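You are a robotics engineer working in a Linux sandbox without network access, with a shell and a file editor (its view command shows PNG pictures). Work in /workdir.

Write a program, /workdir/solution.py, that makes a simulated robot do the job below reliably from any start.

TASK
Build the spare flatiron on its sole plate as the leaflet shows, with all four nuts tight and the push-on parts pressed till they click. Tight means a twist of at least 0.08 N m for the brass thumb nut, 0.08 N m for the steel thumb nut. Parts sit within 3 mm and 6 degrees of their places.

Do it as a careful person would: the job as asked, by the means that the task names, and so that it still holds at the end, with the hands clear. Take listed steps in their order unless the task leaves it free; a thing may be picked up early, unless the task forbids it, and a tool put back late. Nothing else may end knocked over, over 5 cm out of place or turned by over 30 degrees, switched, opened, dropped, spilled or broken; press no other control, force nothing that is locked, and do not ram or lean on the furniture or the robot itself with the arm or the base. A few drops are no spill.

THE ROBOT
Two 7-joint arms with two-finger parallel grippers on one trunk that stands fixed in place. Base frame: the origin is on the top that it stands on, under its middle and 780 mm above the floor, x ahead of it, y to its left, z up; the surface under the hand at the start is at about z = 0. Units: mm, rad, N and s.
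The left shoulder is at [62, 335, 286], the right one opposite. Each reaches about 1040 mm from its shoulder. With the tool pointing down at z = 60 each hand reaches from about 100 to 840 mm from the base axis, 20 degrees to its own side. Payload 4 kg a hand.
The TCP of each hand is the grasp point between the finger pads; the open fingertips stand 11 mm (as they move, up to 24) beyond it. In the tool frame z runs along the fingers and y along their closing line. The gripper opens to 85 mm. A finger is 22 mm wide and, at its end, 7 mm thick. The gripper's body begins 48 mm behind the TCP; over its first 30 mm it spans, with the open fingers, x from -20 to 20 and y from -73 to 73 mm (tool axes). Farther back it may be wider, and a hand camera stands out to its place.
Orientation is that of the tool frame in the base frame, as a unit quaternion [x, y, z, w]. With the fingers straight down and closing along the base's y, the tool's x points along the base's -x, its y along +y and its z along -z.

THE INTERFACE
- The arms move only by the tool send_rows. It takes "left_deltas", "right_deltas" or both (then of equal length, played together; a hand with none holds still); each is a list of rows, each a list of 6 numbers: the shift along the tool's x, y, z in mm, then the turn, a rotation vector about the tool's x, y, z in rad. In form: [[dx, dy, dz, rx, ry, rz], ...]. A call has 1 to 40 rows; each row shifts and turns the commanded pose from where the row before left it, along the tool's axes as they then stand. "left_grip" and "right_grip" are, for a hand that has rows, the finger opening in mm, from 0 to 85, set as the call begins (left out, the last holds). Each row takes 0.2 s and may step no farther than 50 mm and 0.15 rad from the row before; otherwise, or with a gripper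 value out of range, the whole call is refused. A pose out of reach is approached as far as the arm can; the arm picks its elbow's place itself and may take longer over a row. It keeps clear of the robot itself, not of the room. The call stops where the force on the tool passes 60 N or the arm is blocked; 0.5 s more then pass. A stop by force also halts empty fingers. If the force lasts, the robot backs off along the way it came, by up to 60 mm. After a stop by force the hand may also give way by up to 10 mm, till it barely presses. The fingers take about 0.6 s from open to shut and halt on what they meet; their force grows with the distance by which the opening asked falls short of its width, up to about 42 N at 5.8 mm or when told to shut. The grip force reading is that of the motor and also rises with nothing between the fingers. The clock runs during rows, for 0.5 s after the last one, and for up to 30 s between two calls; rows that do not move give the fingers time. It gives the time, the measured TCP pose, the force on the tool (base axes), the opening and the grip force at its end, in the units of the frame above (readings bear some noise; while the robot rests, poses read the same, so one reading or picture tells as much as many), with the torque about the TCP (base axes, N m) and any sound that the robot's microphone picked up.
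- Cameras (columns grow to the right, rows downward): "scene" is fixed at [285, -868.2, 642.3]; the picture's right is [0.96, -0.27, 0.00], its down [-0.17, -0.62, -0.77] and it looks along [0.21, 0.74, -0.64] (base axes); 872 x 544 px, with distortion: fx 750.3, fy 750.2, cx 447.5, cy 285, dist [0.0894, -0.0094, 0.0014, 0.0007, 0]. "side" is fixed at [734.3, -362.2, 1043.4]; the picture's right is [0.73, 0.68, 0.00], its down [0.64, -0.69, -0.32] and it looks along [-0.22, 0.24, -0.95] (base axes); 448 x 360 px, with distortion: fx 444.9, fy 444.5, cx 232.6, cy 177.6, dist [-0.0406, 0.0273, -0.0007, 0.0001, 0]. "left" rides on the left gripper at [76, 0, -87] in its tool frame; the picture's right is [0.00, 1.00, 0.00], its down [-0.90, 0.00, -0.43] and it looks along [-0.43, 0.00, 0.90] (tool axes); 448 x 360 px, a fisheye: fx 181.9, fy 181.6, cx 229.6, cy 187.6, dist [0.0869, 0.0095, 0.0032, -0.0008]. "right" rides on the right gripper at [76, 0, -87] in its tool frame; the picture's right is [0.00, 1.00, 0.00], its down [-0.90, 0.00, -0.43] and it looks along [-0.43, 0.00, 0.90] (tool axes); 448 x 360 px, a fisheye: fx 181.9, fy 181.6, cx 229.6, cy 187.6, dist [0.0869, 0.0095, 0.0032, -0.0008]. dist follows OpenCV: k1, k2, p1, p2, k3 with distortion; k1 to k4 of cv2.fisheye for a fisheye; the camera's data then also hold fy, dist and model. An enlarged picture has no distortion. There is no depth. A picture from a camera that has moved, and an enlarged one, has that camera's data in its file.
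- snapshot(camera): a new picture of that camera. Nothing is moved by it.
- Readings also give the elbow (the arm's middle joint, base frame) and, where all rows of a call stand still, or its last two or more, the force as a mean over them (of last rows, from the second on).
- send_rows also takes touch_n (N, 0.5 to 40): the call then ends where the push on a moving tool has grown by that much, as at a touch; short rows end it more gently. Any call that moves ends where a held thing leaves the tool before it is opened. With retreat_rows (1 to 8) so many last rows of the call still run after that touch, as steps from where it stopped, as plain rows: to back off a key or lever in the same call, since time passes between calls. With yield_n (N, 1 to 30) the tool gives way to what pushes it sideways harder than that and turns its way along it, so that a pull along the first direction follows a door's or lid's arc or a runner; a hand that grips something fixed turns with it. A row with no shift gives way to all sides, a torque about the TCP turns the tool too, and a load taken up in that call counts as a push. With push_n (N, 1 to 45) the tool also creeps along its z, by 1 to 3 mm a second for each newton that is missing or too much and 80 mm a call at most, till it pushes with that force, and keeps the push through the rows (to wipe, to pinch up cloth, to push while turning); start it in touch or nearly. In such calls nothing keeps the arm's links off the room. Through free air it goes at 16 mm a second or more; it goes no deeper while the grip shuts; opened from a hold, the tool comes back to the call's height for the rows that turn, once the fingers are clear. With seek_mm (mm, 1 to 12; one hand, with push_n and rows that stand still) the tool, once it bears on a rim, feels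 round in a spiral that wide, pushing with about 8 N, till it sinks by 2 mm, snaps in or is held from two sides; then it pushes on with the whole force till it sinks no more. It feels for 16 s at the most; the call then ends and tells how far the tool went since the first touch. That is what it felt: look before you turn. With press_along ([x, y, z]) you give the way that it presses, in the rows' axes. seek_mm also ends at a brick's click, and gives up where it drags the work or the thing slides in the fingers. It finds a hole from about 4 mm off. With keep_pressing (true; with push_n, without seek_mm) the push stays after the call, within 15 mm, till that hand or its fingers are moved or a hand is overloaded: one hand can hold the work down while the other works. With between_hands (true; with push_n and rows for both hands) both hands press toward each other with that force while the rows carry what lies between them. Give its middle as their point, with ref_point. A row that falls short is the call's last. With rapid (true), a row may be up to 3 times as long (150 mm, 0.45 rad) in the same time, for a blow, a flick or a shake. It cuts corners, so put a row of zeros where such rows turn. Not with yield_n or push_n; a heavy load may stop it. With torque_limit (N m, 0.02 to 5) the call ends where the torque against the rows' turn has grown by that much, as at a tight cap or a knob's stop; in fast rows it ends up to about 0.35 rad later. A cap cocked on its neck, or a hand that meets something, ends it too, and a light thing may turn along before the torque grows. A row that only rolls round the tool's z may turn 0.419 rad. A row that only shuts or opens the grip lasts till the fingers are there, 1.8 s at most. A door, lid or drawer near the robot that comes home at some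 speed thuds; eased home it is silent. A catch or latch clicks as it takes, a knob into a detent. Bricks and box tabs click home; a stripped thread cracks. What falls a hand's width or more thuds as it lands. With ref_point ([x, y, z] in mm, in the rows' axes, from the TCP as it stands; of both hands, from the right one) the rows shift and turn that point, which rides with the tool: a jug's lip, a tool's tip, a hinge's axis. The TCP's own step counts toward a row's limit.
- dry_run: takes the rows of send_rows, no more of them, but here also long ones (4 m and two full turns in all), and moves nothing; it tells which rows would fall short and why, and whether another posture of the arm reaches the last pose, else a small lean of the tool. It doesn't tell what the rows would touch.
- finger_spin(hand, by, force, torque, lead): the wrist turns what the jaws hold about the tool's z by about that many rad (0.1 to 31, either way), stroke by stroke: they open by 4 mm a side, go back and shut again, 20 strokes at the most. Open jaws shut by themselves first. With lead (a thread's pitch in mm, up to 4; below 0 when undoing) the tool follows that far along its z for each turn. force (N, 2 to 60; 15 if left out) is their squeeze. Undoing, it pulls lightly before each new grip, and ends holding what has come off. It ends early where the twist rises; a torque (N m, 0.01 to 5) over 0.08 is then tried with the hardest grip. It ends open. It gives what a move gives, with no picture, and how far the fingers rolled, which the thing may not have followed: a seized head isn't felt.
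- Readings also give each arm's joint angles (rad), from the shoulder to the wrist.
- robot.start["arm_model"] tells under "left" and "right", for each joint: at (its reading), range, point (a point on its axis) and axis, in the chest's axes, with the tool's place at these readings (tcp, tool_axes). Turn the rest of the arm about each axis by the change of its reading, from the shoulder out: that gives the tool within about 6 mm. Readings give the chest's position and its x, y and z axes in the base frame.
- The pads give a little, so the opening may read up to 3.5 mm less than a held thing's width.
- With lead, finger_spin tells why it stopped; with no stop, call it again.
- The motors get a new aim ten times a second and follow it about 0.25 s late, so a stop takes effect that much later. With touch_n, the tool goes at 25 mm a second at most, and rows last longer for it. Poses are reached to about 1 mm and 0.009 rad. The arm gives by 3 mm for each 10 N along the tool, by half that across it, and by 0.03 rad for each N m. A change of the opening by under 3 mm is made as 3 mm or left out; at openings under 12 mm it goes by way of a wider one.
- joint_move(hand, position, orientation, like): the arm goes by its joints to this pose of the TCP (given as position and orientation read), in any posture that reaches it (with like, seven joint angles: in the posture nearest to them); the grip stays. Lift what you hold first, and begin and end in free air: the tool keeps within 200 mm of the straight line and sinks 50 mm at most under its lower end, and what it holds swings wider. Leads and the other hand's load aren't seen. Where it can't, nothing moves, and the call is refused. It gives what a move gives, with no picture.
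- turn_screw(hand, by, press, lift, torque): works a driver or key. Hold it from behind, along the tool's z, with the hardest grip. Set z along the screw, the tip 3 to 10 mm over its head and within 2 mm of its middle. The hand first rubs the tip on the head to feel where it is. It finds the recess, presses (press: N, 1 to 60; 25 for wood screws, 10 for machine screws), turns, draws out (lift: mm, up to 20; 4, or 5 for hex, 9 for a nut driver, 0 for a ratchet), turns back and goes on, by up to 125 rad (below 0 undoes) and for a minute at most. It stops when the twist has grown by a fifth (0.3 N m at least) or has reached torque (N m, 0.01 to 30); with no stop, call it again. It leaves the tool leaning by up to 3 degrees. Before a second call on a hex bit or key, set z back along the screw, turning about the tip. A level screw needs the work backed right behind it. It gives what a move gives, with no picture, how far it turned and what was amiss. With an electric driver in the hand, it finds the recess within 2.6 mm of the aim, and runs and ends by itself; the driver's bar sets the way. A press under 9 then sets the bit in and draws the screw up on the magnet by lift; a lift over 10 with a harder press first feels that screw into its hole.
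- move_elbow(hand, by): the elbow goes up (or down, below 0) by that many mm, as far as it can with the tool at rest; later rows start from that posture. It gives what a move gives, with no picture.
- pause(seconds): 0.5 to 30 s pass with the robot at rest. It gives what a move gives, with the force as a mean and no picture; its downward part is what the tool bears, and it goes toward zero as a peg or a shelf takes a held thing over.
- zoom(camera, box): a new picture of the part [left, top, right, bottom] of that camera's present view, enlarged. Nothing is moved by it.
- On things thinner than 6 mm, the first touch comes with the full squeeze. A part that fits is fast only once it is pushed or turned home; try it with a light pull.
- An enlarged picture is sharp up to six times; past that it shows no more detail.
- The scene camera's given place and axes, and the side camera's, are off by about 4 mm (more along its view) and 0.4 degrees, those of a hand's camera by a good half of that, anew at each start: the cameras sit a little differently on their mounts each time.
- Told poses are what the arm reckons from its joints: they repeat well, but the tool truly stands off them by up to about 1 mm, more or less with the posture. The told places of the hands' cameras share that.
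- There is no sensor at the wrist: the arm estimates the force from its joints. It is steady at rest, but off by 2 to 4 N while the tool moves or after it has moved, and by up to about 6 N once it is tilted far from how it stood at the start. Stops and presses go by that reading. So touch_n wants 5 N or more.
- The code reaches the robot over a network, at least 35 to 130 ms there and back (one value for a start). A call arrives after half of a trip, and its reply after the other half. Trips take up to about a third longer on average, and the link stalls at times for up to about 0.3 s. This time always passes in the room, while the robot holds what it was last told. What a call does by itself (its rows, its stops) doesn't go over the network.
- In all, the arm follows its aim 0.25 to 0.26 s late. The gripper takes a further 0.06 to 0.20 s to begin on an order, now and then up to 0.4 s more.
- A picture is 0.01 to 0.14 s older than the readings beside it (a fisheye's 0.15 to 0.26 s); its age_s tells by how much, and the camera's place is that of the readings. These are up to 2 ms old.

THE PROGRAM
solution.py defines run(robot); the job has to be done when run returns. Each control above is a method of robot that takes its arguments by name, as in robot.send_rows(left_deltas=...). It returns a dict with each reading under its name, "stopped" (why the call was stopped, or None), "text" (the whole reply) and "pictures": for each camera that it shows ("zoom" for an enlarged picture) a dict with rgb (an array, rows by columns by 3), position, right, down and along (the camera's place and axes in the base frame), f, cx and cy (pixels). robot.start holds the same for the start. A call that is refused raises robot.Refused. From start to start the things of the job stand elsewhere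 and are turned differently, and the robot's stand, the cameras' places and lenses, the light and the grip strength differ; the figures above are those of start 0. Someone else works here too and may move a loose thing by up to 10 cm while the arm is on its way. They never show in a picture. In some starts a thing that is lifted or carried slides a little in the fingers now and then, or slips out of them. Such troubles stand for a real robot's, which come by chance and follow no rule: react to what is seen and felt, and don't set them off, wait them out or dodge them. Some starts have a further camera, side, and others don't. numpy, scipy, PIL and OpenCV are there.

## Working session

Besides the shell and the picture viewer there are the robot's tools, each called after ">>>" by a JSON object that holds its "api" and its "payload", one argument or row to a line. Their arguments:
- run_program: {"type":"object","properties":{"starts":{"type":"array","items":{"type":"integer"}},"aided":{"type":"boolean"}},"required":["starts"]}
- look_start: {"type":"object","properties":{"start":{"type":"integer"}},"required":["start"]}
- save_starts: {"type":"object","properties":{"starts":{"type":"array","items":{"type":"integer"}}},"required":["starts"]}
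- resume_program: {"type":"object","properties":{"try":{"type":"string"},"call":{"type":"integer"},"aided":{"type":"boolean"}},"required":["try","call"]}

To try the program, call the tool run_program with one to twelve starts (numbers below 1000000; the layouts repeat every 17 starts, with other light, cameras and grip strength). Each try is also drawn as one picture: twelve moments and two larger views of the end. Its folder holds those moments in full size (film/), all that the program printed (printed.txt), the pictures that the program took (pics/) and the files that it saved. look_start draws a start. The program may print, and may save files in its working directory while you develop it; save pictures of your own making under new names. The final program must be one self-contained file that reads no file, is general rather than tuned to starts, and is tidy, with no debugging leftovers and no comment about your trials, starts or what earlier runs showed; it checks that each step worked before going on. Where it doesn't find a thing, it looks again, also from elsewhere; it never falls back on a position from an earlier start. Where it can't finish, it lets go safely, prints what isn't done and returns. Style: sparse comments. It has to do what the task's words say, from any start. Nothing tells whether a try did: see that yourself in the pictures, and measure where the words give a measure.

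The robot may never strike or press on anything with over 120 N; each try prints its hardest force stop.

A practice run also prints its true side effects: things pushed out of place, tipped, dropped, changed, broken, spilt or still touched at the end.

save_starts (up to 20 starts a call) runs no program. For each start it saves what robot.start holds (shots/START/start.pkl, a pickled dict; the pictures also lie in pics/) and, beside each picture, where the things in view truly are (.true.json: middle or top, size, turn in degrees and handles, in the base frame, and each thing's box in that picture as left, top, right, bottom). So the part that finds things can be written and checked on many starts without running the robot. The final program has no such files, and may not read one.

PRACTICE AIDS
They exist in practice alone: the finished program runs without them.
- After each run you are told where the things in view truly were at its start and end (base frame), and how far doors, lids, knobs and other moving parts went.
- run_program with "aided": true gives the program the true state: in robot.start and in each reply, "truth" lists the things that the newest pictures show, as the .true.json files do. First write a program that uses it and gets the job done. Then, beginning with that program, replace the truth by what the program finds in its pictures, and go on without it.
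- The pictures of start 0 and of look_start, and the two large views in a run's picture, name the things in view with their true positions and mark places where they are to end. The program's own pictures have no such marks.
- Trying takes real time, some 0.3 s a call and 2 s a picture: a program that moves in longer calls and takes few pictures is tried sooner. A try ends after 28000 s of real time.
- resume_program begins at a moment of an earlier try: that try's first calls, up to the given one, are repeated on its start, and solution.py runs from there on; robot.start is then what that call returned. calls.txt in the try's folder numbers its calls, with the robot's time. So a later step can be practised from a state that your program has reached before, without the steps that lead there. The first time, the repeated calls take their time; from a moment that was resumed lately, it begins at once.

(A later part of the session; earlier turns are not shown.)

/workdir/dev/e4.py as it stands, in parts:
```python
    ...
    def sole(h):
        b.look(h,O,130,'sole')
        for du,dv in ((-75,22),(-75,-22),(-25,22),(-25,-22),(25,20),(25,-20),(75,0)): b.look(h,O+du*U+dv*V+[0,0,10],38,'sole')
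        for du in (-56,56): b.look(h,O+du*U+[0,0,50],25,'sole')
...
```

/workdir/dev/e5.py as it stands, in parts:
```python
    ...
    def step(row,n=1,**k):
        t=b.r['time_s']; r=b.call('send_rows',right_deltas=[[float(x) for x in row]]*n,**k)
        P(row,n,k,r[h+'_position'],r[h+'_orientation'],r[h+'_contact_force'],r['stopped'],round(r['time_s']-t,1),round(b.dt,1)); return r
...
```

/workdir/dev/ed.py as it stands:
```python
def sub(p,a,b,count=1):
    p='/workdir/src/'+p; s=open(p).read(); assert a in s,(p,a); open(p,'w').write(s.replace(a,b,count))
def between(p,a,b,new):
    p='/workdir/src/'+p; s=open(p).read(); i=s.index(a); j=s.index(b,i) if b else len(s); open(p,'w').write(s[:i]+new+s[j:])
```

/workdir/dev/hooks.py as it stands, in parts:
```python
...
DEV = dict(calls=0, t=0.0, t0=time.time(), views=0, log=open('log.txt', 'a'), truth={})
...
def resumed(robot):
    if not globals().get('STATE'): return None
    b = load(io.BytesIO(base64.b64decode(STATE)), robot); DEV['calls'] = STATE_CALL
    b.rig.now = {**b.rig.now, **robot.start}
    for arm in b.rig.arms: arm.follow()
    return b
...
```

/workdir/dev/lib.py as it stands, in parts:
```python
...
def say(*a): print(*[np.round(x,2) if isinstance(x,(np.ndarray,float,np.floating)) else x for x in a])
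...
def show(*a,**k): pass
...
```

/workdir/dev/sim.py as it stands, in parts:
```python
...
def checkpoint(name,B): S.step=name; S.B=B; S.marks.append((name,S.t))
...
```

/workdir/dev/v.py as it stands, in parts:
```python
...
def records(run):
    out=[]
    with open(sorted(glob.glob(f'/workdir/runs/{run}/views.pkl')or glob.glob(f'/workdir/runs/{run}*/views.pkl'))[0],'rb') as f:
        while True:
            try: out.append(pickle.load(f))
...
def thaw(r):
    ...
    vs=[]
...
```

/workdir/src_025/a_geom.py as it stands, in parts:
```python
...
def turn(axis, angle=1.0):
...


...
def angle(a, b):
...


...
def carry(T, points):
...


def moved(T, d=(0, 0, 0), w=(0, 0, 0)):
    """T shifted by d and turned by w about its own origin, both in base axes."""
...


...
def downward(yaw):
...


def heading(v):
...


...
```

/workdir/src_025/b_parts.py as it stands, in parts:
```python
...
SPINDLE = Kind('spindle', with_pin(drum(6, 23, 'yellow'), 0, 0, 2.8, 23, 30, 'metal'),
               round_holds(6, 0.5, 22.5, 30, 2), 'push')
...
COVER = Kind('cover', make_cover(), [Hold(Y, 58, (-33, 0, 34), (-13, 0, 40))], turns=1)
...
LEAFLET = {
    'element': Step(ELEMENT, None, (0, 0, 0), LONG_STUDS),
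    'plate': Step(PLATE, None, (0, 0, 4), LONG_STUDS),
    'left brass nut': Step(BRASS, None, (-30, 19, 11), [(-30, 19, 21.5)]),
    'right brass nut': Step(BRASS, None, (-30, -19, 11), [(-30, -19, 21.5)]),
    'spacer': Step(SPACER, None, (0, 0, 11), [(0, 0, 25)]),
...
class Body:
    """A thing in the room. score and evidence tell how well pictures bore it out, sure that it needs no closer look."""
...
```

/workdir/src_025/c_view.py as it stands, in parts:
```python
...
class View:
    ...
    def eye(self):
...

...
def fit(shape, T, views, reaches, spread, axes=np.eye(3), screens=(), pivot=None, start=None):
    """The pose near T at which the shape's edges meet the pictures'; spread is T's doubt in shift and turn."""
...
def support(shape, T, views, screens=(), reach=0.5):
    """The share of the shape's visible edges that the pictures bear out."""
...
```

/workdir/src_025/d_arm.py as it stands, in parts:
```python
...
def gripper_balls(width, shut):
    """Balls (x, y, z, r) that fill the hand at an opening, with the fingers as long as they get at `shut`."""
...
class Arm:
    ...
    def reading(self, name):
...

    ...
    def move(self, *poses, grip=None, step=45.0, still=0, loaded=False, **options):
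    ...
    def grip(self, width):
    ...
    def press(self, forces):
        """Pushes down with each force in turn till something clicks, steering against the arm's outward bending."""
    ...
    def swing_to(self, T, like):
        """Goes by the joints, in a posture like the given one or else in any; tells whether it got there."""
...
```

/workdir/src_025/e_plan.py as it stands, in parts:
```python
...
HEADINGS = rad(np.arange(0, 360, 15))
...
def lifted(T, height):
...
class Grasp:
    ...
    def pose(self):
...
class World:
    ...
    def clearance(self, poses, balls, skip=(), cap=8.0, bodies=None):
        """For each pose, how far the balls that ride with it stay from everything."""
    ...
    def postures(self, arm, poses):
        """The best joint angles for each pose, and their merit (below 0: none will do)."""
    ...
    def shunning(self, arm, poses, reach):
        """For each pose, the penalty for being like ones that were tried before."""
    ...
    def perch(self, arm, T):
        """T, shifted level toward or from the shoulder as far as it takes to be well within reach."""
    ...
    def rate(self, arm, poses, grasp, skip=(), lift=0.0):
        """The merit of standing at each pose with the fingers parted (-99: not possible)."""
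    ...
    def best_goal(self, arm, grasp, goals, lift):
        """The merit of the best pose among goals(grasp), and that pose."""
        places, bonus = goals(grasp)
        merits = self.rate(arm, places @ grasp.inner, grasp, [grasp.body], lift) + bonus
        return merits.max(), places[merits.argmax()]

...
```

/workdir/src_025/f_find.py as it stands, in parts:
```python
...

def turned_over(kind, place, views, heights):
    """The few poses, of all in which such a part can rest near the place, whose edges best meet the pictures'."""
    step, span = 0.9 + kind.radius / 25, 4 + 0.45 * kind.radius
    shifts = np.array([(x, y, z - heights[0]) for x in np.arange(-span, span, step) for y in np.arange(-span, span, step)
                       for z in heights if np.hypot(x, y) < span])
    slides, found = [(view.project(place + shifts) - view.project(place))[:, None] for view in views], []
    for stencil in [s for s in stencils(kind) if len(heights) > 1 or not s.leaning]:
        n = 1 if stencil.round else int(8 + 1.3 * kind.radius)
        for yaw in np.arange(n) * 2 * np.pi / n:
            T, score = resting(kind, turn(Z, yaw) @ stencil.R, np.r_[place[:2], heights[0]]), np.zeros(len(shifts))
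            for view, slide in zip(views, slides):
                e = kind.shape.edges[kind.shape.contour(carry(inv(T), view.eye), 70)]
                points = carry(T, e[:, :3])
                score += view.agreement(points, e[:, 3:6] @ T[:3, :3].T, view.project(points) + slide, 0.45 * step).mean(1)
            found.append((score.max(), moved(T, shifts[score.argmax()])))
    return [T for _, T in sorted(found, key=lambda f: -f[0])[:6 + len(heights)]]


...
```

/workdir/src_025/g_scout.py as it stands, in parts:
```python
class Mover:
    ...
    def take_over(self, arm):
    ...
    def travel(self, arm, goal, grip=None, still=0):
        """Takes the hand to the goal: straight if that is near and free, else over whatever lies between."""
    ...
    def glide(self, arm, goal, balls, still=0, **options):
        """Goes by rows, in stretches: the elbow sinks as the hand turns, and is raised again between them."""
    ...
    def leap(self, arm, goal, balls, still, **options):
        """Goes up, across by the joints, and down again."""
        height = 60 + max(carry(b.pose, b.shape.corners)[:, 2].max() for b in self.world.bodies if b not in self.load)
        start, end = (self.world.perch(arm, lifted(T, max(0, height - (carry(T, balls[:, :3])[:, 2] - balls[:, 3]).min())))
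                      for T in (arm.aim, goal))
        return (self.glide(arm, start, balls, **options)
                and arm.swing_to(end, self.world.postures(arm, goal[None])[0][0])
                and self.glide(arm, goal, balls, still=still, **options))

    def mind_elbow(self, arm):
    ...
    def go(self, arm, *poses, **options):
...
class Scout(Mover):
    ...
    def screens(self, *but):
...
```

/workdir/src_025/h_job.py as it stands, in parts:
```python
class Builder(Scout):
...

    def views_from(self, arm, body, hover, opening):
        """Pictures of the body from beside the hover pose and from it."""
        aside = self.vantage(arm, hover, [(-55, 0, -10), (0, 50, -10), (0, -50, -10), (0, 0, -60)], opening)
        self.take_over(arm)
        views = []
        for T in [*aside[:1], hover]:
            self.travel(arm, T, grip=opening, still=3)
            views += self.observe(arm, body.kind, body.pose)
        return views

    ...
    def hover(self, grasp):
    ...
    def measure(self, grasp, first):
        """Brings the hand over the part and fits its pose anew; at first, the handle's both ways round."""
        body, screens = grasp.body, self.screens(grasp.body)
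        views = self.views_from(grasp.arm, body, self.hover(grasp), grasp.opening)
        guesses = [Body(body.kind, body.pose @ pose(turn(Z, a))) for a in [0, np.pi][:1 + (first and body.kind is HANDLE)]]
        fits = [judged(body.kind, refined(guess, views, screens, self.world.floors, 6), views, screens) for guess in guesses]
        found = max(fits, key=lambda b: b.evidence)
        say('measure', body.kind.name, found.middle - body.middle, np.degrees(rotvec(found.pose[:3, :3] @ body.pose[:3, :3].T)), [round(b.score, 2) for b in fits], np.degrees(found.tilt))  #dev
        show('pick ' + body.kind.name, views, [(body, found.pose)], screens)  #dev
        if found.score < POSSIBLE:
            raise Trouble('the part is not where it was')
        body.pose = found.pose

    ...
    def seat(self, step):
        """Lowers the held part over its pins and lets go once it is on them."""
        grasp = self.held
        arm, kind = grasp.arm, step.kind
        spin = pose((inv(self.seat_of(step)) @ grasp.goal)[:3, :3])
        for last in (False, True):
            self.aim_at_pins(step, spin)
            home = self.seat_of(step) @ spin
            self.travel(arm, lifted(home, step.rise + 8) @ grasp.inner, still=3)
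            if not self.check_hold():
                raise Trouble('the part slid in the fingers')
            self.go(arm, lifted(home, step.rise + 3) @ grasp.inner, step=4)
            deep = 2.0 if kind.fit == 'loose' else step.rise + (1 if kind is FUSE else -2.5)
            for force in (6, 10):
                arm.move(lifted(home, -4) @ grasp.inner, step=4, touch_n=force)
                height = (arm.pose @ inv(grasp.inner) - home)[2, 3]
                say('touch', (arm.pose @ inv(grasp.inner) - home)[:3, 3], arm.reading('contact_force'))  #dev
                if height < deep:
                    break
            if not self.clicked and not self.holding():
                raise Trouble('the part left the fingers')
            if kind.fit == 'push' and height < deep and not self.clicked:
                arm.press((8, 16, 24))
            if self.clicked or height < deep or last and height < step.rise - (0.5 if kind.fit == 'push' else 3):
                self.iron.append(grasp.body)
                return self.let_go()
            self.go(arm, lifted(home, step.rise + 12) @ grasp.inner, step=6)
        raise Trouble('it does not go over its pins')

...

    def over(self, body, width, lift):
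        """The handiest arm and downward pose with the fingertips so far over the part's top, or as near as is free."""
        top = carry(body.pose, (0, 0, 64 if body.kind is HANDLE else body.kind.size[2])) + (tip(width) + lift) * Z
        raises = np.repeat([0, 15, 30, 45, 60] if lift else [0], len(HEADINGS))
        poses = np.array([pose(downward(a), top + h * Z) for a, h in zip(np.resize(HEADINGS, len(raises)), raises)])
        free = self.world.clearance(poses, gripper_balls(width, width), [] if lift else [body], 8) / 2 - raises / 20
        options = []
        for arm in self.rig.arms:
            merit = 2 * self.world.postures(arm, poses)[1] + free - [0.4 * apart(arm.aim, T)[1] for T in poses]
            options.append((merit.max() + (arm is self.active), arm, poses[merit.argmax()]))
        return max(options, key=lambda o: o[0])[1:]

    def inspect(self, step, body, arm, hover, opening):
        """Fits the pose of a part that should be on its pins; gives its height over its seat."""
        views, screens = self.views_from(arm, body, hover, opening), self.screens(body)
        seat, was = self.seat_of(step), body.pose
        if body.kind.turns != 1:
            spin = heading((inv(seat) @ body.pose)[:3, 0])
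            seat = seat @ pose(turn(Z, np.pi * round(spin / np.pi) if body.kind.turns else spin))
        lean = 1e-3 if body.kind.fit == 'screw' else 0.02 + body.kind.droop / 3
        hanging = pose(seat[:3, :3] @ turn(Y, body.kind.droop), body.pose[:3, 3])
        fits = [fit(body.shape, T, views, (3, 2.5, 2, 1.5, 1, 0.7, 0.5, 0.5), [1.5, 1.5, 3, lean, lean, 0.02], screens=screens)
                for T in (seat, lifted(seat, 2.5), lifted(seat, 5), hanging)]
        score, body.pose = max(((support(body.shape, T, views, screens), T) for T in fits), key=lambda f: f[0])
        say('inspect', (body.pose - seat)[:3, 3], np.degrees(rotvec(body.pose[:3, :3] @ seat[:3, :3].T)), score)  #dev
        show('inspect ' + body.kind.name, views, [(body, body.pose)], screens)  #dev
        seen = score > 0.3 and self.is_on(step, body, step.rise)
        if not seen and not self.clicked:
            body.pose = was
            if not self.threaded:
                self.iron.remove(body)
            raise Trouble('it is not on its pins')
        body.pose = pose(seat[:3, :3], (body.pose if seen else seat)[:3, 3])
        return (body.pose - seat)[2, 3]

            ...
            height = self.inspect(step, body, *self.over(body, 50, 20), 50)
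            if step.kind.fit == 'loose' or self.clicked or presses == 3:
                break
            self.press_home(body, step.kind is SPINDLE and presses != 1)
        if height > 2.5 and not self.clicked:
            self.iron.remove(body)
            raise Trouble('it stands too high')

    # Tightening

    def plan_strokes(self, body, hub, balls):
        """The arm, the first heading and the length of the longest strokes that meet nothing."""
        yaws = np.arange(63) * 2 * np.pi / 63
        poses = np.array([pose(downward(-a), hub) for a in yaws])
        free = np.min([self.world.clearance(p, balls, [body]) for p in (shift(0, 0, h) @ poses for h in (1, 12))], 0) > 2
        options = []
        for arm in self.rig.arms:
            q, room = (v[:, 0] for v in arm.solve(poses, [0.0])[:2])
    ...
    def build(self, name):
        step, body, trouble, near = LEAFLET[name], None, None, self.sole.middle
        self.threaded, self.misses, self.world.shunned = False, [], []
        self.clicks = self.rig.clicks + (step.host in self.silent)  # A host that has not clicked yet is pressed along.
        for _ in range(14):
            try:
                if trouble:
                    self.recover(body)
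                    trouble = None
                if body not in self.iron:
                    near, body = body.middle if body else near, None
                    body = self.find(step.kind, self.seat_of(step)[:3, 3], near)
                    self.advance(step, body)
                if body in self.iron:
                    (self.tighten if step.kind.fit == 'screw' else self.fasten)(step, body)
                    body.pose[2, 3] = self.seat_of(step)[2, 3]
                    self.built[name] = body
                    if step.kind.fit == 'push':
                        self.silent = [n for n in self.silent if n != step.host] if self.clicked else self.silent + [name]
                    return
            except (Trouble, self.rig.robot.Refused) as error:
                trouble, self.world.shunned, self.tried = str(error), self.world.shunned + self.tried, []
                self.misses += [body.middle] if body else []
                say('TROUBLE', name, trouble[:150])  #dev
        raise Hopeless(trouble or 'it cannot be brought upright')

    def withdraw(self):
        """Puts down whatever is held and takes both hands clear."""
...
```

```bash
cd /workdir && grep -h -B9 -A12 "TROUBLE thermostat" runs/025_start49/log.txt | cut -c1-220; sed -n '544,551p' runs/025_start49/trace.txt | cut -c1-300; echo; grep -h -B8 "TROUBLE" runs/025_start52/log.txt | grep -v views| cut -c1-200; for f in runs/02[2345]_*/; do grep -H "left the tool\|left the fingers\|slid in" $f/log.txt | cut -c1-150; done
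```

```text
[525 1058s] put down [-0.22 -0.27  0.48] [ 0.4 -0.7  2. ]
[534 1069s] close 2  thermostat:80/t0 | leads cpu 194
[534 1069s]    views #31 close
[543 1083s] measure thermostat [-0.02  0.26  0.98] [ 0.    0.   -0.03] [np.float64(0.88)] 0.0
[543 1083s]    views #32 pick thermostat
[543 1083s] plan True right w 18 tool [ 0.  0. -1.] tips 1.0 merit 6.61 lean 0.0 goal [ 0.71  0.71  0.    0.    0.   -1.  ]
[548 1088s] grip 17.9 51.4 [ 0.7 -0.9  0.6] [-0.61  0.07  0.16]
[548 1088s] sight [array([-0., 40., -0.]), array([-40., -40.,  -0.])] [0.83 0.83] 36.04 17
[550 1089s]    reply send_rows {'right_deltas': '14 rows'} | stopped in row 4 (right hand): the held thing left the tool; the commanded pose is now the | 
[550 1089s] TROUBLE thermostat the part left the fingers
[564 1108s] realign pressure plate [0.76, 0.66] 0.56 0.01
[564 1108s]    views #33 realign
[573 1120s] review 2  thermostat:72/t0 | leads cpu 202
[573 1120s]    views #34 review
[582 1134s] close 2  thermostat:84/t0 | leads sleeve:59 bulb:57 fuse:54 cpu 211
[582 1134s]    views #35 close
[591 1158s] measure thermostat [0.43 0.24 0.45] [-0.    0.   -0.16] [np.float64(0.84)] 0.0
[591 1158s]    views #36 pick thermostat
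[591 1158s] plan True right w 18 tool [ 0.  0. -1.] tips 1.0 merit 6.61 lean 0.0 goal [-0.71 -0.71 -0.    0.    0.   -1.  ]
[596 1162s] grip 17.9 50.6 [-0.3 -0.1  0.3] [-0.41  0.26 -0.18]
[596 1162s] sight [array([-0., 40., -0.]), array([-40., -40.,   0.])] [0.83 0.83] 35.47 16
[605 1178s] pins [-0.01 -0.18  0.08] [ 0.   0.  -0.4] 0.79 2
544 1082.6 real 2743 cpu 195 dry_run {'right_deltas': '1 rows'} -> None None None None None None {'every row is in reach': ''}
545 1084.1 real 2744 cpu 195 send_rows {'right_deltas': '2 rows', 'right_grip': 28.0} -> None [480.0, -193.3, 65.1] [-0.3, 0.6, 0.0] 28.2 [0.309, 0.637, -0.007, 1.852, 0.009, 0.651, -0.326] [299.9, -259.1, 623.9] {}
546 1084.9 real 2745 cpu 195 send_rows {'right_deltas': '1 rows'} -> None [479.6, -193.4, 60.2] [0.0, 0.6, 0.7] 28.2 [0.307, 0.646, -0.009, 1.857, 0.01, 0.637, -0.319] [303.1, -259.1, 622.0] {}
547 1086.6 real 2747 cpu 195 send_rows {'right_deltas': '6 rows', 'touch_n': 8} -> None [479.3, -193.0, 34.5] [1.2, -1.2, 1.1] 28.2 [0.309, 0.698, -0.007, 1.871, 0.01, 0.572, -0.321] [319.1, -253.0, 608.0] {}
548 1087.8 real 2751 cpu 195 send_rows {'right_deltas': '1 rows', 'right_grip': 0.0} -> None [479.3, -193.1, 34.6] [0.7, -0.9, 0.6] 17.9 [0.297, 0.698, -0.016, 1.873, 0.005, 0.571, -0.311] [319.9, -256.1, 608.0] {}
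549 1087.8 real 2752 cpu 195 dry_run {'right_deltas': '10 rows'} -> None None None None None None {'every row is in reach': ''}
550 1089.0 real 2755 cpu 195 send_rows {'right_deltas': '14 rows'} -> stopped in row 4 (right hand): the held thing left the tool; the commanded pose is now the measured one [479.6, -193.2, 65.2] [0.3, -0.4, -1.6] 0.0 [0.295, 0.635, -0.017, 1.855, 0.005, 0.649, -0.311] [300.2, -261.9, 625.1] {}
551 1090.6 real 2757 cpu 195 send_rows {'right_deltas': '5 rows'} -> None [479.6, -193.2, 65.1] [0.3, -0.4, -1.6] 0.0 [0.295, 0.635, -0.017, 1.854, 0.005, 0.649, -0.311] [301.0, -262.0, 623.9] {}

[738 1355s] plan True left w 58 tool [ 0.  0. -1.] tips 32.0 merit 7.23 lean 0.0 goal [ 0.72  0.7   0.   -0.    0.   -1.  ]
[743 1361s] grip 58.1 42.4 [-0.7 -0.6  2.5] [-0.17  0.14 -0.43]
[743 1361s] sight [array([ 0., 84., -0.]), array([  0., -84.,  -0.])] [1. 1.] 52.74 18
[751 1372s] pins [-0.49  0.01 -1.34] [-0.    0.    0.37] 0.73 4
[755 1375s]   held [-0.13  0.42  0.56] [-0.42 -1.56  0.23] 0.5 58.1
[755 1375s]   held [-0.11 -0.05  2.37] [ 0.03 -3.75 -0.11] 0.7 58.1
[755 1375s] TROUBLE cover the part slid in the fingers
--
[1240 2211s] plan True right w 24 tool [-0. -0. -1.] tips 50.0 merit 7.25 lean 0.0 goal [ 0.71  0.7   0.   -0.    0.   -1.  ]
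[1245 2218s] grip 25.0 43.0 [-1.1 -0.8 -2.4] [-0.13  0.03  0.35]
[1245 2218s] sight [array([-45.,  45.,  -0.]), array([-45., -45.,  -0.])] [0.33 0.33] 29.01 18
[1254 2227s] pins [-1.24 -1.15 -0.21] [ 0.   -0.   -0.06] 0.94 4
[1258 2230s]   held [0.14 0.04 0.72] [ 0.08 -0.51 -0.14] 0.55 25.0
[1258 2230s]   held [-0.35 -0.01  4.11] [-0.08 -0.15  0.05] 0.79 25.0
[1258 2230s] TROUBLE handle the part slid in the fingers
runs/022_start16//log.txt:[214 380s]    reply send_rows {'right_deltas': '13 rows'} | stopped in row 8 (right hand): the held thing left the tool; the
runs/022_start16//log.txt:[214 380s] TROUBLE left brass nut the part left the fingers
runs/022_start5//log.txt:[409 750s] TROUBLE left brass nut the part slid in the fingers
runs/023_start20//log.txt:[747 1372s] TROUBLE block the part slid in the fingers
runs/023_start23//log.txt:[861 1437s] TROUBLE deck the part slid in the fingers
runs/023_start28//log.txt:[1172 2064s] TROUBLE handle the part slid in the fingers
runs/023_start32//log.txt:[1501 2564s] TROUBLE sleeve the part slid in the fingers
runs/024_start21//log.txt:[605 1075s] TROUBLE block the part slid in the fingers
runs/024_start24//log.txt:[121 216s]    reply send_rows {'left_deltas': '21 rows'} | stopped in row 12 (left hand): the held thing left the tool; the 
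runs/024_start24//log.txt:[121 216s] TROUBLE element the part left the fingers
runs/024_start24//log.txt:[717 1276s] TROUBLE block the part slid in the fingers
runs/024_start24//log.txt:[1753 2903s] TROUBLE sleeve the part slid in the fingers
runs/024_start24//log.txt:[1807 2972s] TROUBLE sleeve the part slid in the fingers
runs/024_start24//log.txt:[1866 3051s] TROUBLE sleeve the part slid in the fingers
runs/024_start26//log.txt:[510 992s] TROUBLE thermostat the part slid in the fingers
runs/024_start26//log.txt:[814 1471s]    reply send_rows {'left_deltas': '15 rows'} | stopped in row 8 (left hand): the held thing left the tool; the 
runs/024_start26//log.txt:[814 1471s] TROUBLE cover the part left the fingers
runs/024_start27//log.txt:[1264 2092s] TROUBLE sleeve the part slid in the fingers
runs/024_start30//log.txt:[1361 2185s] TROUBLE sleeve the part slid in the fingers
runs/024_start45//log.txt:[1232 2161s]    reply send_rows {'right_deltas': '29 rows'} | stopped in row 13 (right hand): the held thing left the tool; 
runs/024_start45//log.txt:[1232 2161s] TROUBLE handle the part left the fingers
runs/025_start49//log.txt:[550 1089s]    reply send_rows {'right_deltas': '14 rows'} | stopped in row 4 (right hand): the held thing left the tool; th
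runs/025_start49//log.txt:[550 1089s] TROUBLE thermostat the part left the fingers
runs/025_start52//log.txt:[755 1375s] TROUBLE cover the part slid in the fingers
runs/025_start52//log.txt:[1258 2230s] TROUBLE handle the part slid in the fingers
runs/025_start57//log.txt:[923 1542s] TROUBLE cover the part slid in the fingers
```

```bash
cd /workdir && export OMP_NUM_THREADS=1 OPENBLAS_NUM_THREADS=1 && cat > /tmp/e.py <<'E'
exec(open('/workdir/dev/ed.py').read())
sub('f_find.py','''def turned_over(kind, place, views, heights):''','''def swayed(body, views, screens, foot):
    """How well a part that may lean about this point of its axis fits the pictures, and its pose."""
    leans = [np.eye(3)] + [turn(turn(Z, a) @ X, 0.12) for a in HEADINGS[::4]]
    fits = [fit(body.shape, body.pose @ pose(R, foot - R @ foot), views, (3, 2.5, 2, 1.5, 1, 0.7, 0.5, 0.5),
                [1.5, 1.5, 1.5, 0.06, 0.06, 1e-4], screens=screens, pivot=foot) for R in leans]
    return max(((support(body.shape, T, views, screens), T) for T in fits), key=lambda f: f[0])


def turned_over(kind, place, views, heights):''')
sub('h_job.py','''            if self.clicked or height < deep or last and height < step.rise - (0.5 if kind.fit == 'push' else 3):
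''','''            if self.clicked or height < deep or last and height < (step.rise - 0.5 if kind.fit == 'push' else min(step.rise - 3, 8)):
''')
sub('h_job.py','''    # Tightening
''','''    def straighten(self, step, body):
        """Stands the spindle upright between the jaws if it has tipped over with the thermostat, which is loose on its pins."""
        foot = -step.seat[:3, 3]
        for _ in range(4):
            views = self.views_from(*self.over(body, 50, 20), body, 50)
            score, T = swayed(body, views, self.screens(body), foot)
            say('sway', score, np.degrees(angle(T[:3, 2], Z)), np.degrees(heading(T[:3, 2])), carry(T, foot) - carry(body.pose, foot))  #dev
            show('sway', views, [(body, T)], self.screens(body))  #dev
            if score < 0.5 or angle(T[:3, 2], Z) < 0.04:
                return
            body.pose[:2, 3] = carry(T, foot)[:2]
            yaws = [heading(T[:3, 2]) + side * np.pi / 2 + off for side in (1, -1) for off in (0, 0.2, -0.2)]
            arm, grasp = self.over(body, 32, -17, yaws)
            self.take_over(arm)
            self.travel(arm, lifted(grasp, 40), grip=32, still=3)
            self.go(arm, grasp, step=5, touch_n=10)
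            arm.grip(0)
            arm.press((8,))
            arm.move(grip=32, still=3)
            self.go(arm, lifted(grasp, 40), step=10)

    # Tightening
''')
sub('h_job.py','''                if body not in self.iron:
                    near, body''','''                if body not in self.iron:
                    if step.kind is COVER:
                        self.straighten(LEAFLET['spindle'], self.built['spindle'])
                    near, body''')
sub('h_job.py','''    def over(self, body, width, lift):''','''    def over(self, body, width, lift, yaws=HEADINGS):''')
sub('h_job.py','''        raises = np.repeat([0, 15, 30, 45, 60] if lift else [0], len(HEADINGS))
        poses = np.array([pose(downward(a), top + h * Z) for a, h in zip(np.resize(HEADINGS, len(raises)), raises)])
        free = self.world.clearance(poses, gripper_balls(width, width), [] if lift else [body], 8) / 2 - raises / 20
''','''        raises = np.repeat([0, 15, 30, 45, 60] if lift > 0 else [0], len(yaws))
        poses = np.array([pose(downward(a), top + h * Z) for a, h in zip(np.resize(yaws, len(raises)), raises)])
        free = self.world.clearance(poses, gripper_balls(width, width), [] if lift > 0 else [body], 8) / 2 - raises / 20
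''')
sub('h_job.py','def views_from(self, arm, body, hover, opening):','def views_from(self, arm, hover, body, opening):')
sub('h_job.py','self.views_from(grasp.arm, body, self.hover(grasp), grasp.opening)','self.views_from(grasp.arm, self.hover(grasp), body, grasp.opening)')
sub('h_job.py','self.views_from(arm, body, hover, opening)','self.views_from(arm, hover, body, opening)')
sub('e_plan.py','''        merits = self.rate(arm, places @ grasp.inner, grasp, [grasp.body], lift) + bonus
''','''        poses = places @ grasp.inner
        merits = self.rate(arm, poses, grasp, [grasp.body], lift) + bonus - self.shunning(arm, poses, 25)
''')
sub('g_scout.py','''        return (self.glide(arm, start, balls, **options)
                and arm.swing_to(end, self.world.postures(arm, goal[None])[0][0])
                and self.glide(arm, goal, balls, still=still, **options))
''','''        like = self.world.postures(arm, goal[None])[0][0]
        return (self.glide(arm, start, balls, **options)
                and (arm.swing_to(end, like) or self.swing_in_stages(arm, end, like))
                and self.glide(arm, goal, balls, still=still, **options))

    def swing_in_stages(self, arm, end, like):
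        """Goes by the joints over two higher poses with the hand straight down, which share the wrist's turn."""
        start, roll = arm.aim[:3, 3], arm.reading('joint angles')[6]
        for share in (0.2, 0.8):
            point = np.r_[(start + share * (end[:3, 3] - start))[:2], max(start[2], end[2, 3]) + 50]
            poses = np.array([self.world.perch(arm, pose(downward(a), point)) for a in HEADINGS])
            q, merit, _ = self.world.postures(arm, poses)
            k = np.argmax(merit - np.abs(q[:, 6] - roll - share * (like[6] - roll)))
            arm.swing_to(poses[k], q[k])
        return arm.swing_to(end, like)
''')
E
python3 /tmp/e.py && grep -n "views_from\|^HEADINGS" src/*.py dev/*.py && sed -n '/^def fit(/,/^def /p' src/c_view.py | head -50 && cat > dev/t_sway.py <<'E'
exec(open('/workdir/dev/v.py').read().split("if __name__")[0])
for f in sorted(glob.glob('/workdir/runs/02[45]_*/views.pkl')):
    run=f.split('/')[-2]; out=[]
    for i,r in enumerate(records(run)):
        if r['tag']=='inspect spindle':
            vs,b,s=thaw(r); T0=b[0][1]; body=Body(SPINDLE,pose(turn(Z,heading(T0[:3,0])),T0[:3,3]+[.5,-.5,-.5])); foot=np.array([0,0,-11.])
            sc,T=swayed(body,vs,s,foot); out.append(f"{sc:.2f}/{np.degrees(angle(T[:3,2],Z)):.1f}@{np.degrees(heading(T[:3,2])):.0f} {carry(T,foot).round(1)}")
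    print(run,*out,flush=True)
E
time python3 dev/t_sway.py
```

```text
src/e_plan.py:4:HEADINGS = rad(np.arange(0, 360, 15))
src/h_job.py:22:    def views_from(self, arm, hover, body, opening):
src/h_job.py:119:        views = self.views_from(grasp.arm, self.hover(grasp), body, grasp.opening)
src/h_job.py:357:        views, screens = self.views_from(arm, hover, body, opening), self.screens(body)
src/h_job.py:409:            views = self.views_from(*self.over(body, 50, 20), body, 50)
def fit(shape, T, views, reaches, spread, axes=np.eye(3), screens=(), pivot=None, start=None):
    """The pose near T at which the shape's edges meet the pictures'; spread is T's doubt in shift and turn."""
    pivot = np.mean(shape.bounds, 0) if pivot is None else pivot
    prior, now = 1 / np.square(spread), T if start is None else start
    for reach in reaches:
        points, normals, gaps, weight, worth = edge_gaps(shape, now, views, reach, screens)
        centre = carry(now, pivot)
        J = np.c_[normals @ axes, np.cross(points - centre, normals) @ axes]
        gone = np.r_[(centre - carry(T, pivot)) @ axes, rotvec(now[:3, :3] @ T[:3, :3].T) @ axes]
        d = np.zeros(6)
        for _ in range(4):
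            w = weight * worth / (1 + ((gaps - J @ d) / (reach / 3)) ** 2) / max(1, reach)
            d = np.linalg.solve(J.T @ (J * w[:, None]) + np.diag(prior), J.T @ (w * gaps) - prior * gone)
        R = turn(axes @ d[3:]) @ now[:3, :3]
        now = pose(R, centre + axes @ d[:3] - R @ pivot)
    return now


def support(shape, T, views, screens=(), reach=0.5):
024_start17 0.85/0.4@34 [479.2 -25.   36.1] 0.90/0.4@14 [478.6 -24.9  35.1]
024_start21 0.88/0.8@-46 [477.5 -25.2  36.6] 0.90/0.4@-48 [477.7 -25.3  35.1]
024_start23 0.88/0.7@-22 [478.6 -24.7  36. ] 0.91/0.5@5 [478.2 -25.1  34.7]
024_start24 0.90/0.5@12 [478.4 -24.4  36.3] 0.88/0.3@4 [477.2 -24.3  35.6]
024_start26 0.88/1.3@56 [478.3 -25.7  36.5] 0.83/0.5@100 [478.3 -25.   35. ]
024_start27 0.89/0.6@63 [478.9 -25.6  36. ] 0.91/0.1@-124 [477.9 -25.6  35.1]
024_start30 0.88/0.3@53 [478.2 -24.1  36.6] 0.88/0.3@-22 [478.1 -24.1  35.1]
024_start31 0.90/0.6@13 [477.7 -24.7  36. ] 0.89/0.6@12 [477.4 -24.8  35. ]
024_start43 0.86/0.2@170 [478.9 -24.6  35.9] 0.90/0.6@21 [478.5 -24.6  35.1]
024_start45 0.86/0.6@28 [479.4 -25.9  35.7] 0.90/0.2@2 [478.7 -26.5  34.5]
025_start46 0.90/0.7@-9 [442.7  11.6  34.3]
025_start47 0.91/1.0@5 [477.  -22.8  35.6]
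025_start48 0.89/0.5@16 [477.4 -25.   34.6]
025_start49 0.68/0.1@60 [478.2 -24.6  37. ] 0.87/0.1@-147 [477.9 -25.5  35.7]
025_start50 0.88/0.4@31 [477.3 -24.3  36.4] 0.90/0.3@-43 [477.  -25.   34.8]
025_start51 0.90/0.5@-14 [478.9 -24.1  34.7]
025_start52 0.82/0.7@-12 [477.1 -24.2  35.4]
025_start53 0.91/0.5@24 [442.7  11.2  35.5]
025_start54 0.86/0.3@11 [477.8 -24.   36.7] 0.88/0.6@-42 [476.6 -24.7  34.3]
025_start55 0.87/1.5@-4 [477.7 -23.9  36.9] 0.90/0.7@-28 [477.7 -24.9  34.4]
025_start56 0.87/1.5@71 [477.9 -25.1  33.4]
025_start57 0.88/0.7@68 [478.3 -24.5  36.8] 0.89/11.1@50 [477.1 -25.1  36.8]
real	0m26.303s
user	0m24.624s
sys	0m1.234s
```

```bash
cd /workdir && export OMP_NUM_THREADS=1 OPENBLAS_NUM_THREADS=1 && cat > /tmp/e.py <<'E'
exec(open('/workdir/dev/ed.py').read())
sub('h_job.py','def straighten(self, step, body):','def straighten(self, body):')
sub('h_job.py','foot = -step.seat[:3, 3]','foot = -6 * Z')
sub('h_job.py',"self.straighten(LEAFLET['spindle'], self.built['spindle'])","self.straighten(self.built['spindle'])")
E
python3 /tmp/e.py; cat > dev/x7.py <<'E'
def run(robot):
    B = resumed(robot)
    def tip_over(a):
        body = B.built['spindle']; way = turn(Z, heading(B.sole.pose[:3, 0]) + a) @ X
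        arm, T = B.over(body, 0, -5, [heading(way) + np.pi / 2, heading(way) - np.pi / 2])
        start = moved(T, -14 * way)
        B.take_over(arm); B.travel(arm, lifted(start, 40), grip=0, still=3)
        B.go(arm, start, step=6); arm.move(moved(T, -4.5 * way), step=1, still=2); say('tipped', arm.reading('contact_force'))
        B.go(arm, lifted(start, 10), step=4); B.go(arm, lifted(start, 40), step=10)
    try:
        for name in list(LEAFLET):
            if name in B.built: continue
            checkpoint(name, B)
            if name == 'cover':
                for a in (0, 0.5, -0.5):
                    B.straighten(B.built['spindle']); tip_over(a)
            B.build(name)
            if name == 'deck': break
    except (Exception, Late) as e:
        say('FAILED', name, traceback.format_exc()); print('FAILED', name, repr(e)[:80])
    DEV['limit'] = 1e9
    B.withdraw()
    print(len(B.built), 'built', B.silent)
E
ls runs/025_start57/state_*; grep -n "^59[4-8]\b" runs/025_start57/calls.txt | cut -c1-200; sed -n '594,598p' runs/025_start57/trace.txt | cut -c1-120; python3 dev/build.py x7 runs/025_start57/state_0596_spindle.pkl
```

```text
runs/025_start57/state_0018_element.pkl
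runs/025_start57/state_0146_plate.pkl
runs/025_start57/state_0183_left_brass_nut.pkl
runs/025_start57/state_0328_right_brass_nut.pkl
runs/025_start57/state_0446_spacer.pkl
runs/025_start57/state_0518_thermostat.pkl
runs/025_start57/state_0596_spindle.pkl
runs/025_start57/state_0764_block.pkl
runs/025_start57/state_0801_fuse.pkl
runs/025_start57/state_0877_cover.pkl
594:594 1110.1 s dry_run
595:595 1111.6 s send_rows
596:596 1111.7 s zoom
597:597 1112.5 s dry_run
598:598 1113.5 s send_rows
594 1109.9 real 2648 cpu 233 dry_run {'right_deltas': '1 rows'} -> None None None None None None {'every row is in reach
595 1111.6 real 2649 cpu 233 send_rows {'right_deltas': '5 rows', 'right_grip': 50.0} -> None [477.5, -25.3, 93.8] [-0.1
596 1111.6 real 2650 cpu 233 zoom {'camera': 'right', 'box': [188, 150, 264, 227]} -> None None None None None None {}
597 1111.6 real 2652 cpu 234 dry_run {'right_deltas': '2 rows'} -> None None None None None None {'every row is in reach
598 1113.5 real 2653 cpu 234 send_rows {'right_deltas': '2 rows', 'right_grip': 85.0} -> None [477.3, -24.3, 156.7] [-1.
2574 lines
```

>>> {"api": "resume_program", "payload": {
  "try": "025_start57",
  "call": 596,
  "aided": true
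}}

```text
start 57: the program ran to its end; ended at 1633 s after 404 calls; force stops 0; side effects: none; picture: runs/026_start57/film.png
truly, at the start (base frame, mm): beige heating element middle [244.0, -152.0, 18.0], turned 45.0 degrees; black pressure plate middle [304.0, -212.0, 20.0], turned 45.0 degrees; white ceramic spacer middle [508.0, -210.0, 13.0], turned 30.0 degrees; blue thermostat middle [194.0, -279.0, 15.0], turned 46.0 degrees; brown terminal block middle [489.0, -141.0, 19.0], turned 1.0 degrees; shiny iron cover middle [618.0, 200.0, 29.0], turned 45.0 degrees; red iron deck middle [677.0, 125.0, 21.0], turned 45.0 degrees; brass thumb nut middle [368.0, -86.0, 14.0], turned -148.0 degrees; brass thumb nut middle [310.0, -362.0, 14.0], turned 86.0 degrees; yellow spindle middle [249.0, -342.0, 6.0], turned -18.0 degrees; green thermal fuse middle [501.0, -299.0, 6.0], turned 47.0 degrees; steel thumb nut middle [518.0, -103.0, 15.0], turned -94.0 degrees; steel thumb nut middle [422.0, -152.0, 15.0], turned 151.0 degrees; black temperature knob middle [551.0, -173.0, 15.0], turned -129.0 degrees; red iron handle middle [701.0, -40.0, 22.0], turned 65.0 degrees; small pilot bulb middle [545.0, -53.0, 15.0], turned -24.0 degrees
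truly, at the end (base frame, mm): beige heating element middle [479.0, -26.0, 18.0], turned 44.0 degrees; black pressure plate middle [478.0, -25.0, 23.0], turned 44.0 degrees; white ceramic spacer middle [479.0, -25.0, 31.0], turned 72.0 degrees; blue thermostat middle [484.0, -19.0, 44.0], turned 45.0 degrees; brown terminal block middle [422.0, -79.0, 26.0], turned -136.0 degrees; shiny iron cover middle [482.0, -22.0, 36.0], turned 44.0 degrees; red iron deck middle [473.0, -31.0, 61.0], turned 44.0 degrees; brass thumb nut middle [470.0, -59.0, 32.0], turned -131.0 degrees; brass thumb nut middle [444.0, -32.0, 32.0], turned 100.0 degrees; yellow spindle middle [479.0, -24.0, 61.0], turned -77.0 degrees; green thermal fuse middle [422.0, -79.0, 36.0], turned 123.0 degrees; steel thumb nut middle [518.0, -103.0, 15.0], turned -94.0 degrees; steel thumb nut middle [422.0, -152.0, 15.0], turned 151.0 degrees; black temperature knob middle [551.0, -173.0, 15.0], turned -129.0 degrees; red iron handle middle [701.0, -40.0, 22.0], turned 65.0 degrees; small pilot bulb middle [544.0, -55.0, 15.0], turned -114.0 degrees
11 built []
```

```bash
cd /workdir && grep -v "views #" runs/026_start57/log.txt | cut -c1-220
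```

```text
[596 0s] ===== spindle real 1817 cpu 2
[608 1140s] close 2  spindle:69/t90 | leads cpu 13
[614 1155s] measure spindle [-0.67  0.36 -1.  ] [-0.  -0.   0.1] [np.float64(0.83)] 90.0
[614 1155s] plan False right w 12 tool [-0.67  0.22 -0.71] tips -7.95 merit 1.45 lean 90.0 goal [ 0.    0.71  0.71  0.    0.71 -0.71]
[619 1160s] grip 11.9 45.8 [0.  2.5 1.4] [0.26 0.08 0.06]
[622 1163s] REFUSED right [ 249.9 -342.8  166.2] [ 0.26  0.63  0.66  1.98 -0.27  1.46 -2.85] [607.57 -14.85 165.71] [ 0.18  0.99 -0.    1.45 -1.09  0.9   2.19] it found no way there; nothing moved
[622 1163s] REFUSED right [ 249.9 -342.8  166.2] [ 0.26  0.63  0.66  1.98 -0.27  1.46 -2.85] [607.57 -14.85 165.71] {} it found no way there; nothing moved
[628 1184s]   held [-0.28 -0.12 -0.04] [-0.03  0.43  0.03] 0.65 11.9
[628 1184s]   held [-0.48 -0.13  0.19] [-0.03  1.39  0.03] 0.7 11.9
[630 1186s] put down [0.12 0.71 0.12] [1.2 0.4 3.3]
[641 1197s] close 2  spindle:75/t90 | leads cpu 15
[650 1209s] measure spindle [-0.37  1.15 -1.23] [-0.    0.    0.31] [np.float64(0.78)] 90.0
[650 1209s] plan True right w 12 tool [ 0.01  0.78 -0.63] tips 3.61 merit 3.7 lean 0.0 goal [-0.01 -0.78 -0.63  0.01  0.63 -0.78]
[655 1214s] grip 11.9 45.5 [0.1 0.3 0.1] [-0.16 -0.42  0.29]
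[655 1214s] sight [array([-0., 36.,  0.]), array([-36., -36.,  -0.])] [1. 1.] 31.74 18
[662 1224s] pins [0.55 2.98 0.78] [-6.75  5.53 -0.05] 0.77 2
[665 1227s]   held [-0.13 -0.04 -0.02] [-0.09 -1.09  0.07] 0.73 11.9
[665 1227s]   held [ 0.01 -0.03 -0.31] [-0.13 -2.48  0.1 ] 0.76 11.9
[667 1230s] touch [0.3  0.59 1.04] [-0.5  1.7  2.6]
[668 1231s]   press 8 [-0.6 -0.4  4.8] [-0.52 -0.36 -2.64] [-0.3 -0.2 -0.1] 11.9 tips [-0.13 -0.2  -0.1 ]
[669 1232s]   press 16 [-0.7  0.5  9.4] [-1.24 -0.76 -6.34] [-0.1 -0.4 -0.4] 11.9 tips [ 0.14 -0.28 -0.3 ]
[670 1235s]   press 24 [-1.4  0.  23.1] [ -3.04  -1.55 -14.34] [-0.2 -0.7 -0.9] 11.6 tips [ 0.14 -0.3  -0.58]
[682 1248s] inspect [ 1.32 -1.8   1.77] [-0.91  0.68 -0.  ] 0.87
[687 1255s] top [ 0.    0.51 -7.32] True 5.7
[688 1257s]   press 12 [0.7 0.7 4.4] [-0.77 -0.56 -3.96] [ 0.1  -0.7   0.08] 5.7 tips [ 0.17 -0.63 -0.2 ]
[689 1259s]   press 22 [-0.6 -0.5 13.7] [-1.92 -0.77 -9.77] [ 0.4  -0.1   0.08] 5.7 tips [ 0.54 -0.1  -0.2 ]
[690 1261s]    reply send_rows {'right_deltas': '8 rows'} |  | heard: snap
[690 1261s]   press 32 [-1.8 -0.9 23.7] [ -3.99  -1.9  -17.77] [ 0.   -0.1  -1.32] 5.7 tips [ 0.27  0.04 -1.6 ]
[699 1269s] inspect [ 1.49 -1.09  2.38] [0.4  3.34 0.04] 0.49
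[699 1269s] ===== block real 2075 cpu 19
[708 1278s] close 2  terminal_block:79/t0 | leads sleeve:47 cpu 28
[717 1307s] measure terminal block [ 1.14 -0.19 -0.41] [-0. -0.  0.] [np.float64(0.75)] 0.0
[717 1307s] plan True right w 42 tool [ 0. -0. -1.] tips 2.5 merit 7.0 lean 0.0 goal [ 0.72  0.7  -0.   -0.   -0.   -1.  ]
[722 1312s] grip 42.1 46.1 [ 0.3 -0.3  1.6] [ 0.27 -0.55  0.49]
[722 1312s] sight [array([  0., -55.,  -0.]), array([-55.,   0.,  -0.])] [1. 1.] 30.56 18
[729 1321s] pins [-0.05 -2.07  0.38] [ 0.   -0.    0.29] 0.81 2
[732 1323s]   held [-0.26 -0.02 -0.12] [ 0.16  0.63 -0.27] 0.76 42.1
[732 1323s]   held [-0.19 -0.02 -0.21] [ 0.16  0.78 -0.27] 0.76 42.1
[734 1326s] touch [ 0.04 -0.19 -0.97] [-1.8  1.   2.4]
[742 1332s] inspect [ 0.36 -0.18 -0.16] [0.13 0.09 0.35] 0.65
[742 1332s] ===== fuse real 2166 cpu 30
[752 1345s] close 2  fuse:68/t90 | leads steel:50 bulb:52 cpu 37
[752 1345s]   end fuse 0.57 0.23
[752 1345s]   end fuse -0.57 0.52
[761 1362s] measure fuse [ 0.17 -0.29 -0.73] [-0.   -0.    0.64] [np.float64(0.8)] 90.0
[761 1362s] plan False right w 12 tool [-0.45  0.44 -0.78] tips -4.66 merit 2.87 lean 20.3 goal [ 0.74 -0.43 -0.51 -0.44  0.26 -0.86]
[766 1367s] grip 11.6 45.9 [-1.2  1.8  1.7] [0.07 0.11 0.04]
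[770 1375s]   held [0.43 0.04 0.2 ] [ 0.    0.54 -0.  ] 0.8 11.6
[770 1375s]   held [0.26 0.03 0.46] [-0.    1.03  0.  ] 0.81 11.6
[772 1378s] put down [ 0.88  0.42 -0.23] [0.3 1.7 2.4]
[786 1407s] close 2  fuse:69/t0 | leads cpu 40
[786 1407s]   end fuse 0.91 0.03
[786 1407s]   end fuse 0.89 0.01
[792 1412s] measure fuse [0.35 0.56 0.1 ] [ 0. -0. -0.] [np.float64(0.8)] 0.0
[792 1412s] plan True right w 12 tool [ 0.  0. -1.] tips 1.0 merit 6.45 lean 0.0 goal [ 0.72  0.7  -0.   -0.   -0.   -1.  ]
[797 1418s] grip 11.6 46.3 [0.3 1.3 1.6] [-0.28  0.21  0.35]
[797 1418s] sight [array([ 0., 36.,  0.]), array([-36., -36.,  -0.])] [1. 1.] 31.88 18
[804 1427s] pins [ 0.3   0.35 -0.04] [0. 0. 0.] 0.86 2
[807 1429s]   held [0.17 0.   0.02] [ 0.03 -0.47 -0.  ] 0.71 11.6
[807 1429s]   held [-0.89 -0.07  1.38] [ 0.01  5.89 -0.  ] 0.57 11.6
[809 1432s] touch [-0.42 -0.13  3.34] [1.3 1.  1.1]
[810 1434s]   press 8 [-1.5 -2.5  4.4] [-0.52 -0.36 -2.64] [-0.1  0.4 -0.4] 11.6 tips [-0.05  0.42 -0.4 ]
[811 1435s]   press 16 [-2.4 -1.7  9.9] [-1.46 -1.59 -6.47] [-0.2  0.5 -1.8] 11.6 tips [-0.13  0.58 -1.8 ]
[812 1437s]    reply send_rows {'right_deltas': '7 rows'} |  | heard: snap
[812 1437s]   press 24 [-3.8 -0.6 18.1] [ -3.03  -3.22 -13.12] [-0.7  0.4 -3.3] 11.6 tips [-0.43  0.51 -3.3 ]
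[821 1445s] inspect [-0.47  0.19  0.6 ] [-0.14  0.73  0.03] 0.82
[821 1445s] ===== cover real 2341 cpu 43
[827 1449s] sway 0.9 9.39 51.15 [-1.22  0.73 -0.2 ]
[835 1463s]   press 8 [-0.3 -0.5  3.4] [-0.51 -0.37 -2.64] [ 0.05 -0.15 -0.14] 11.9 tips [ 0.21  0.15 -0.1 ]
[844 1470s] sway 0.9 0.3 108.33 [ 0.39 -0.52  0.05]
[848 1478s] tipped [0.4 0.3 0.6]
[856 1484s] sway 0.83 9.81 52.25 [0.67 0.28 0.63]
[861 1491s]   press 8 [-0.6 -0.4  3.1] [-0.51 -0.37 -2.64] [0.13 0.08 0.08] 11.9 tips [ 0.2  0.1 -0.2]
[870 1498s] sway 0.87 0.24 126.98 [-0.1  -0.61  0.57]
[874 1506s] tipped [-0.4 -1.3 -1.1]
[882 1512s] sway 0.83 0.69 100.53 [-0.03 -0.66  0.18]
[889 1524s] tipped [-2.7 -1.   0.7]
[897 1530s] sway 0.87 8.35 51.85 [ 0.22 -0.04  0.76]
[902 1538s]   press 8 [-0.7 -0.4  3.3] [-0.51 -0.37 -2.64] [ 0.3  -0.12 -0.26] 11.9 tips [ 0.3  0.2 -0.1]
[911 1545s] sway 0.88 0.37 101.99 [ 0.06 -0.31 -0.02]
[927 1564s] measure cover [ 0.52  0.15 -1.54] [ 0.    0.   -0.52] [np.float64(0.69)] 0.0
[927 1564s] plan True left w 58 tool [-0.  0. -1.] tips 32.0 merit 7.23 lean 0.0 goal [-0.72 -0.7   0.   -0.   -0.   -1.  ]
[932 1570s] grip 58.1 45.2 [-1.1  1.6 -1.7] [-0.2   0.08  0.13]
[932 1570s] sight [array([-84.,  84.,  -0.]), array([-84., -84.,   0.])] [1. 1.] 56.98 18
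[940 1579s] pins [ 0.24 -0.22 -0.9 ] [ 0.   -0.   -0.15] 0.77 4
[944 1582s]   held [-0.12 -0.1   0.27] [-0.41 -0.66 -0.31] 0.71 58.1
[944 1582s]   held [-0.21 -0.08  0.45] [-0.19 -1.02 -0.33] 0.73 58.1
[946 1587s] touch [ 1.36 -0.06 -0.75] [-1.   0.5 -1.5]
[956 1593s] inspect [ 0.56 -0.12 -0.85] [-0.01  0.43 -0.13] 0.73
[956 1593s] ===== deck real 2568 cpu 51
[964 1599s] measure deck [ 0.64  0.22 -1.14] [-0.    0.   -0.21] [np.float64(0.92)] 0.0
[964 1599s] plan True left w 58 tool [-0. -0. -1.] tips 1.0 merit 6.93 lean 0.0 goal [-0.72 -0.7   0.   -0.   -0.   -1.  ]
[969 1604s] grip 58.1 45.6 [-2.2  1.7  1.8] [-0.19 -0.55 -0.58]
[969 1604s] sight [array([-66.,  66.,  -0.]), array([-66., -66.,   0.])] [1. 1.] 54.27 18
[977 1611s] pins [-0.19 -0.2  -0.2 ] [ 0. -0. -0.] 0.78 4
[981 1614s]   held [-0.24 -0.03  0.28] [0.04 0.18 0.03] 0.88 58.1
[981 1614s]   held [-0.25 -0.03  0.31] [0.04 0.17 0.03] 0.88 58.1
[983 1618s] touch [ 0.58 -0.23 -0.26] [-0.9  1.4 -0.6]
[993 1623s] inspect [ 0.46 -0.45 -0.12] [-0.24 -0.53 -0.49] 0.91
```

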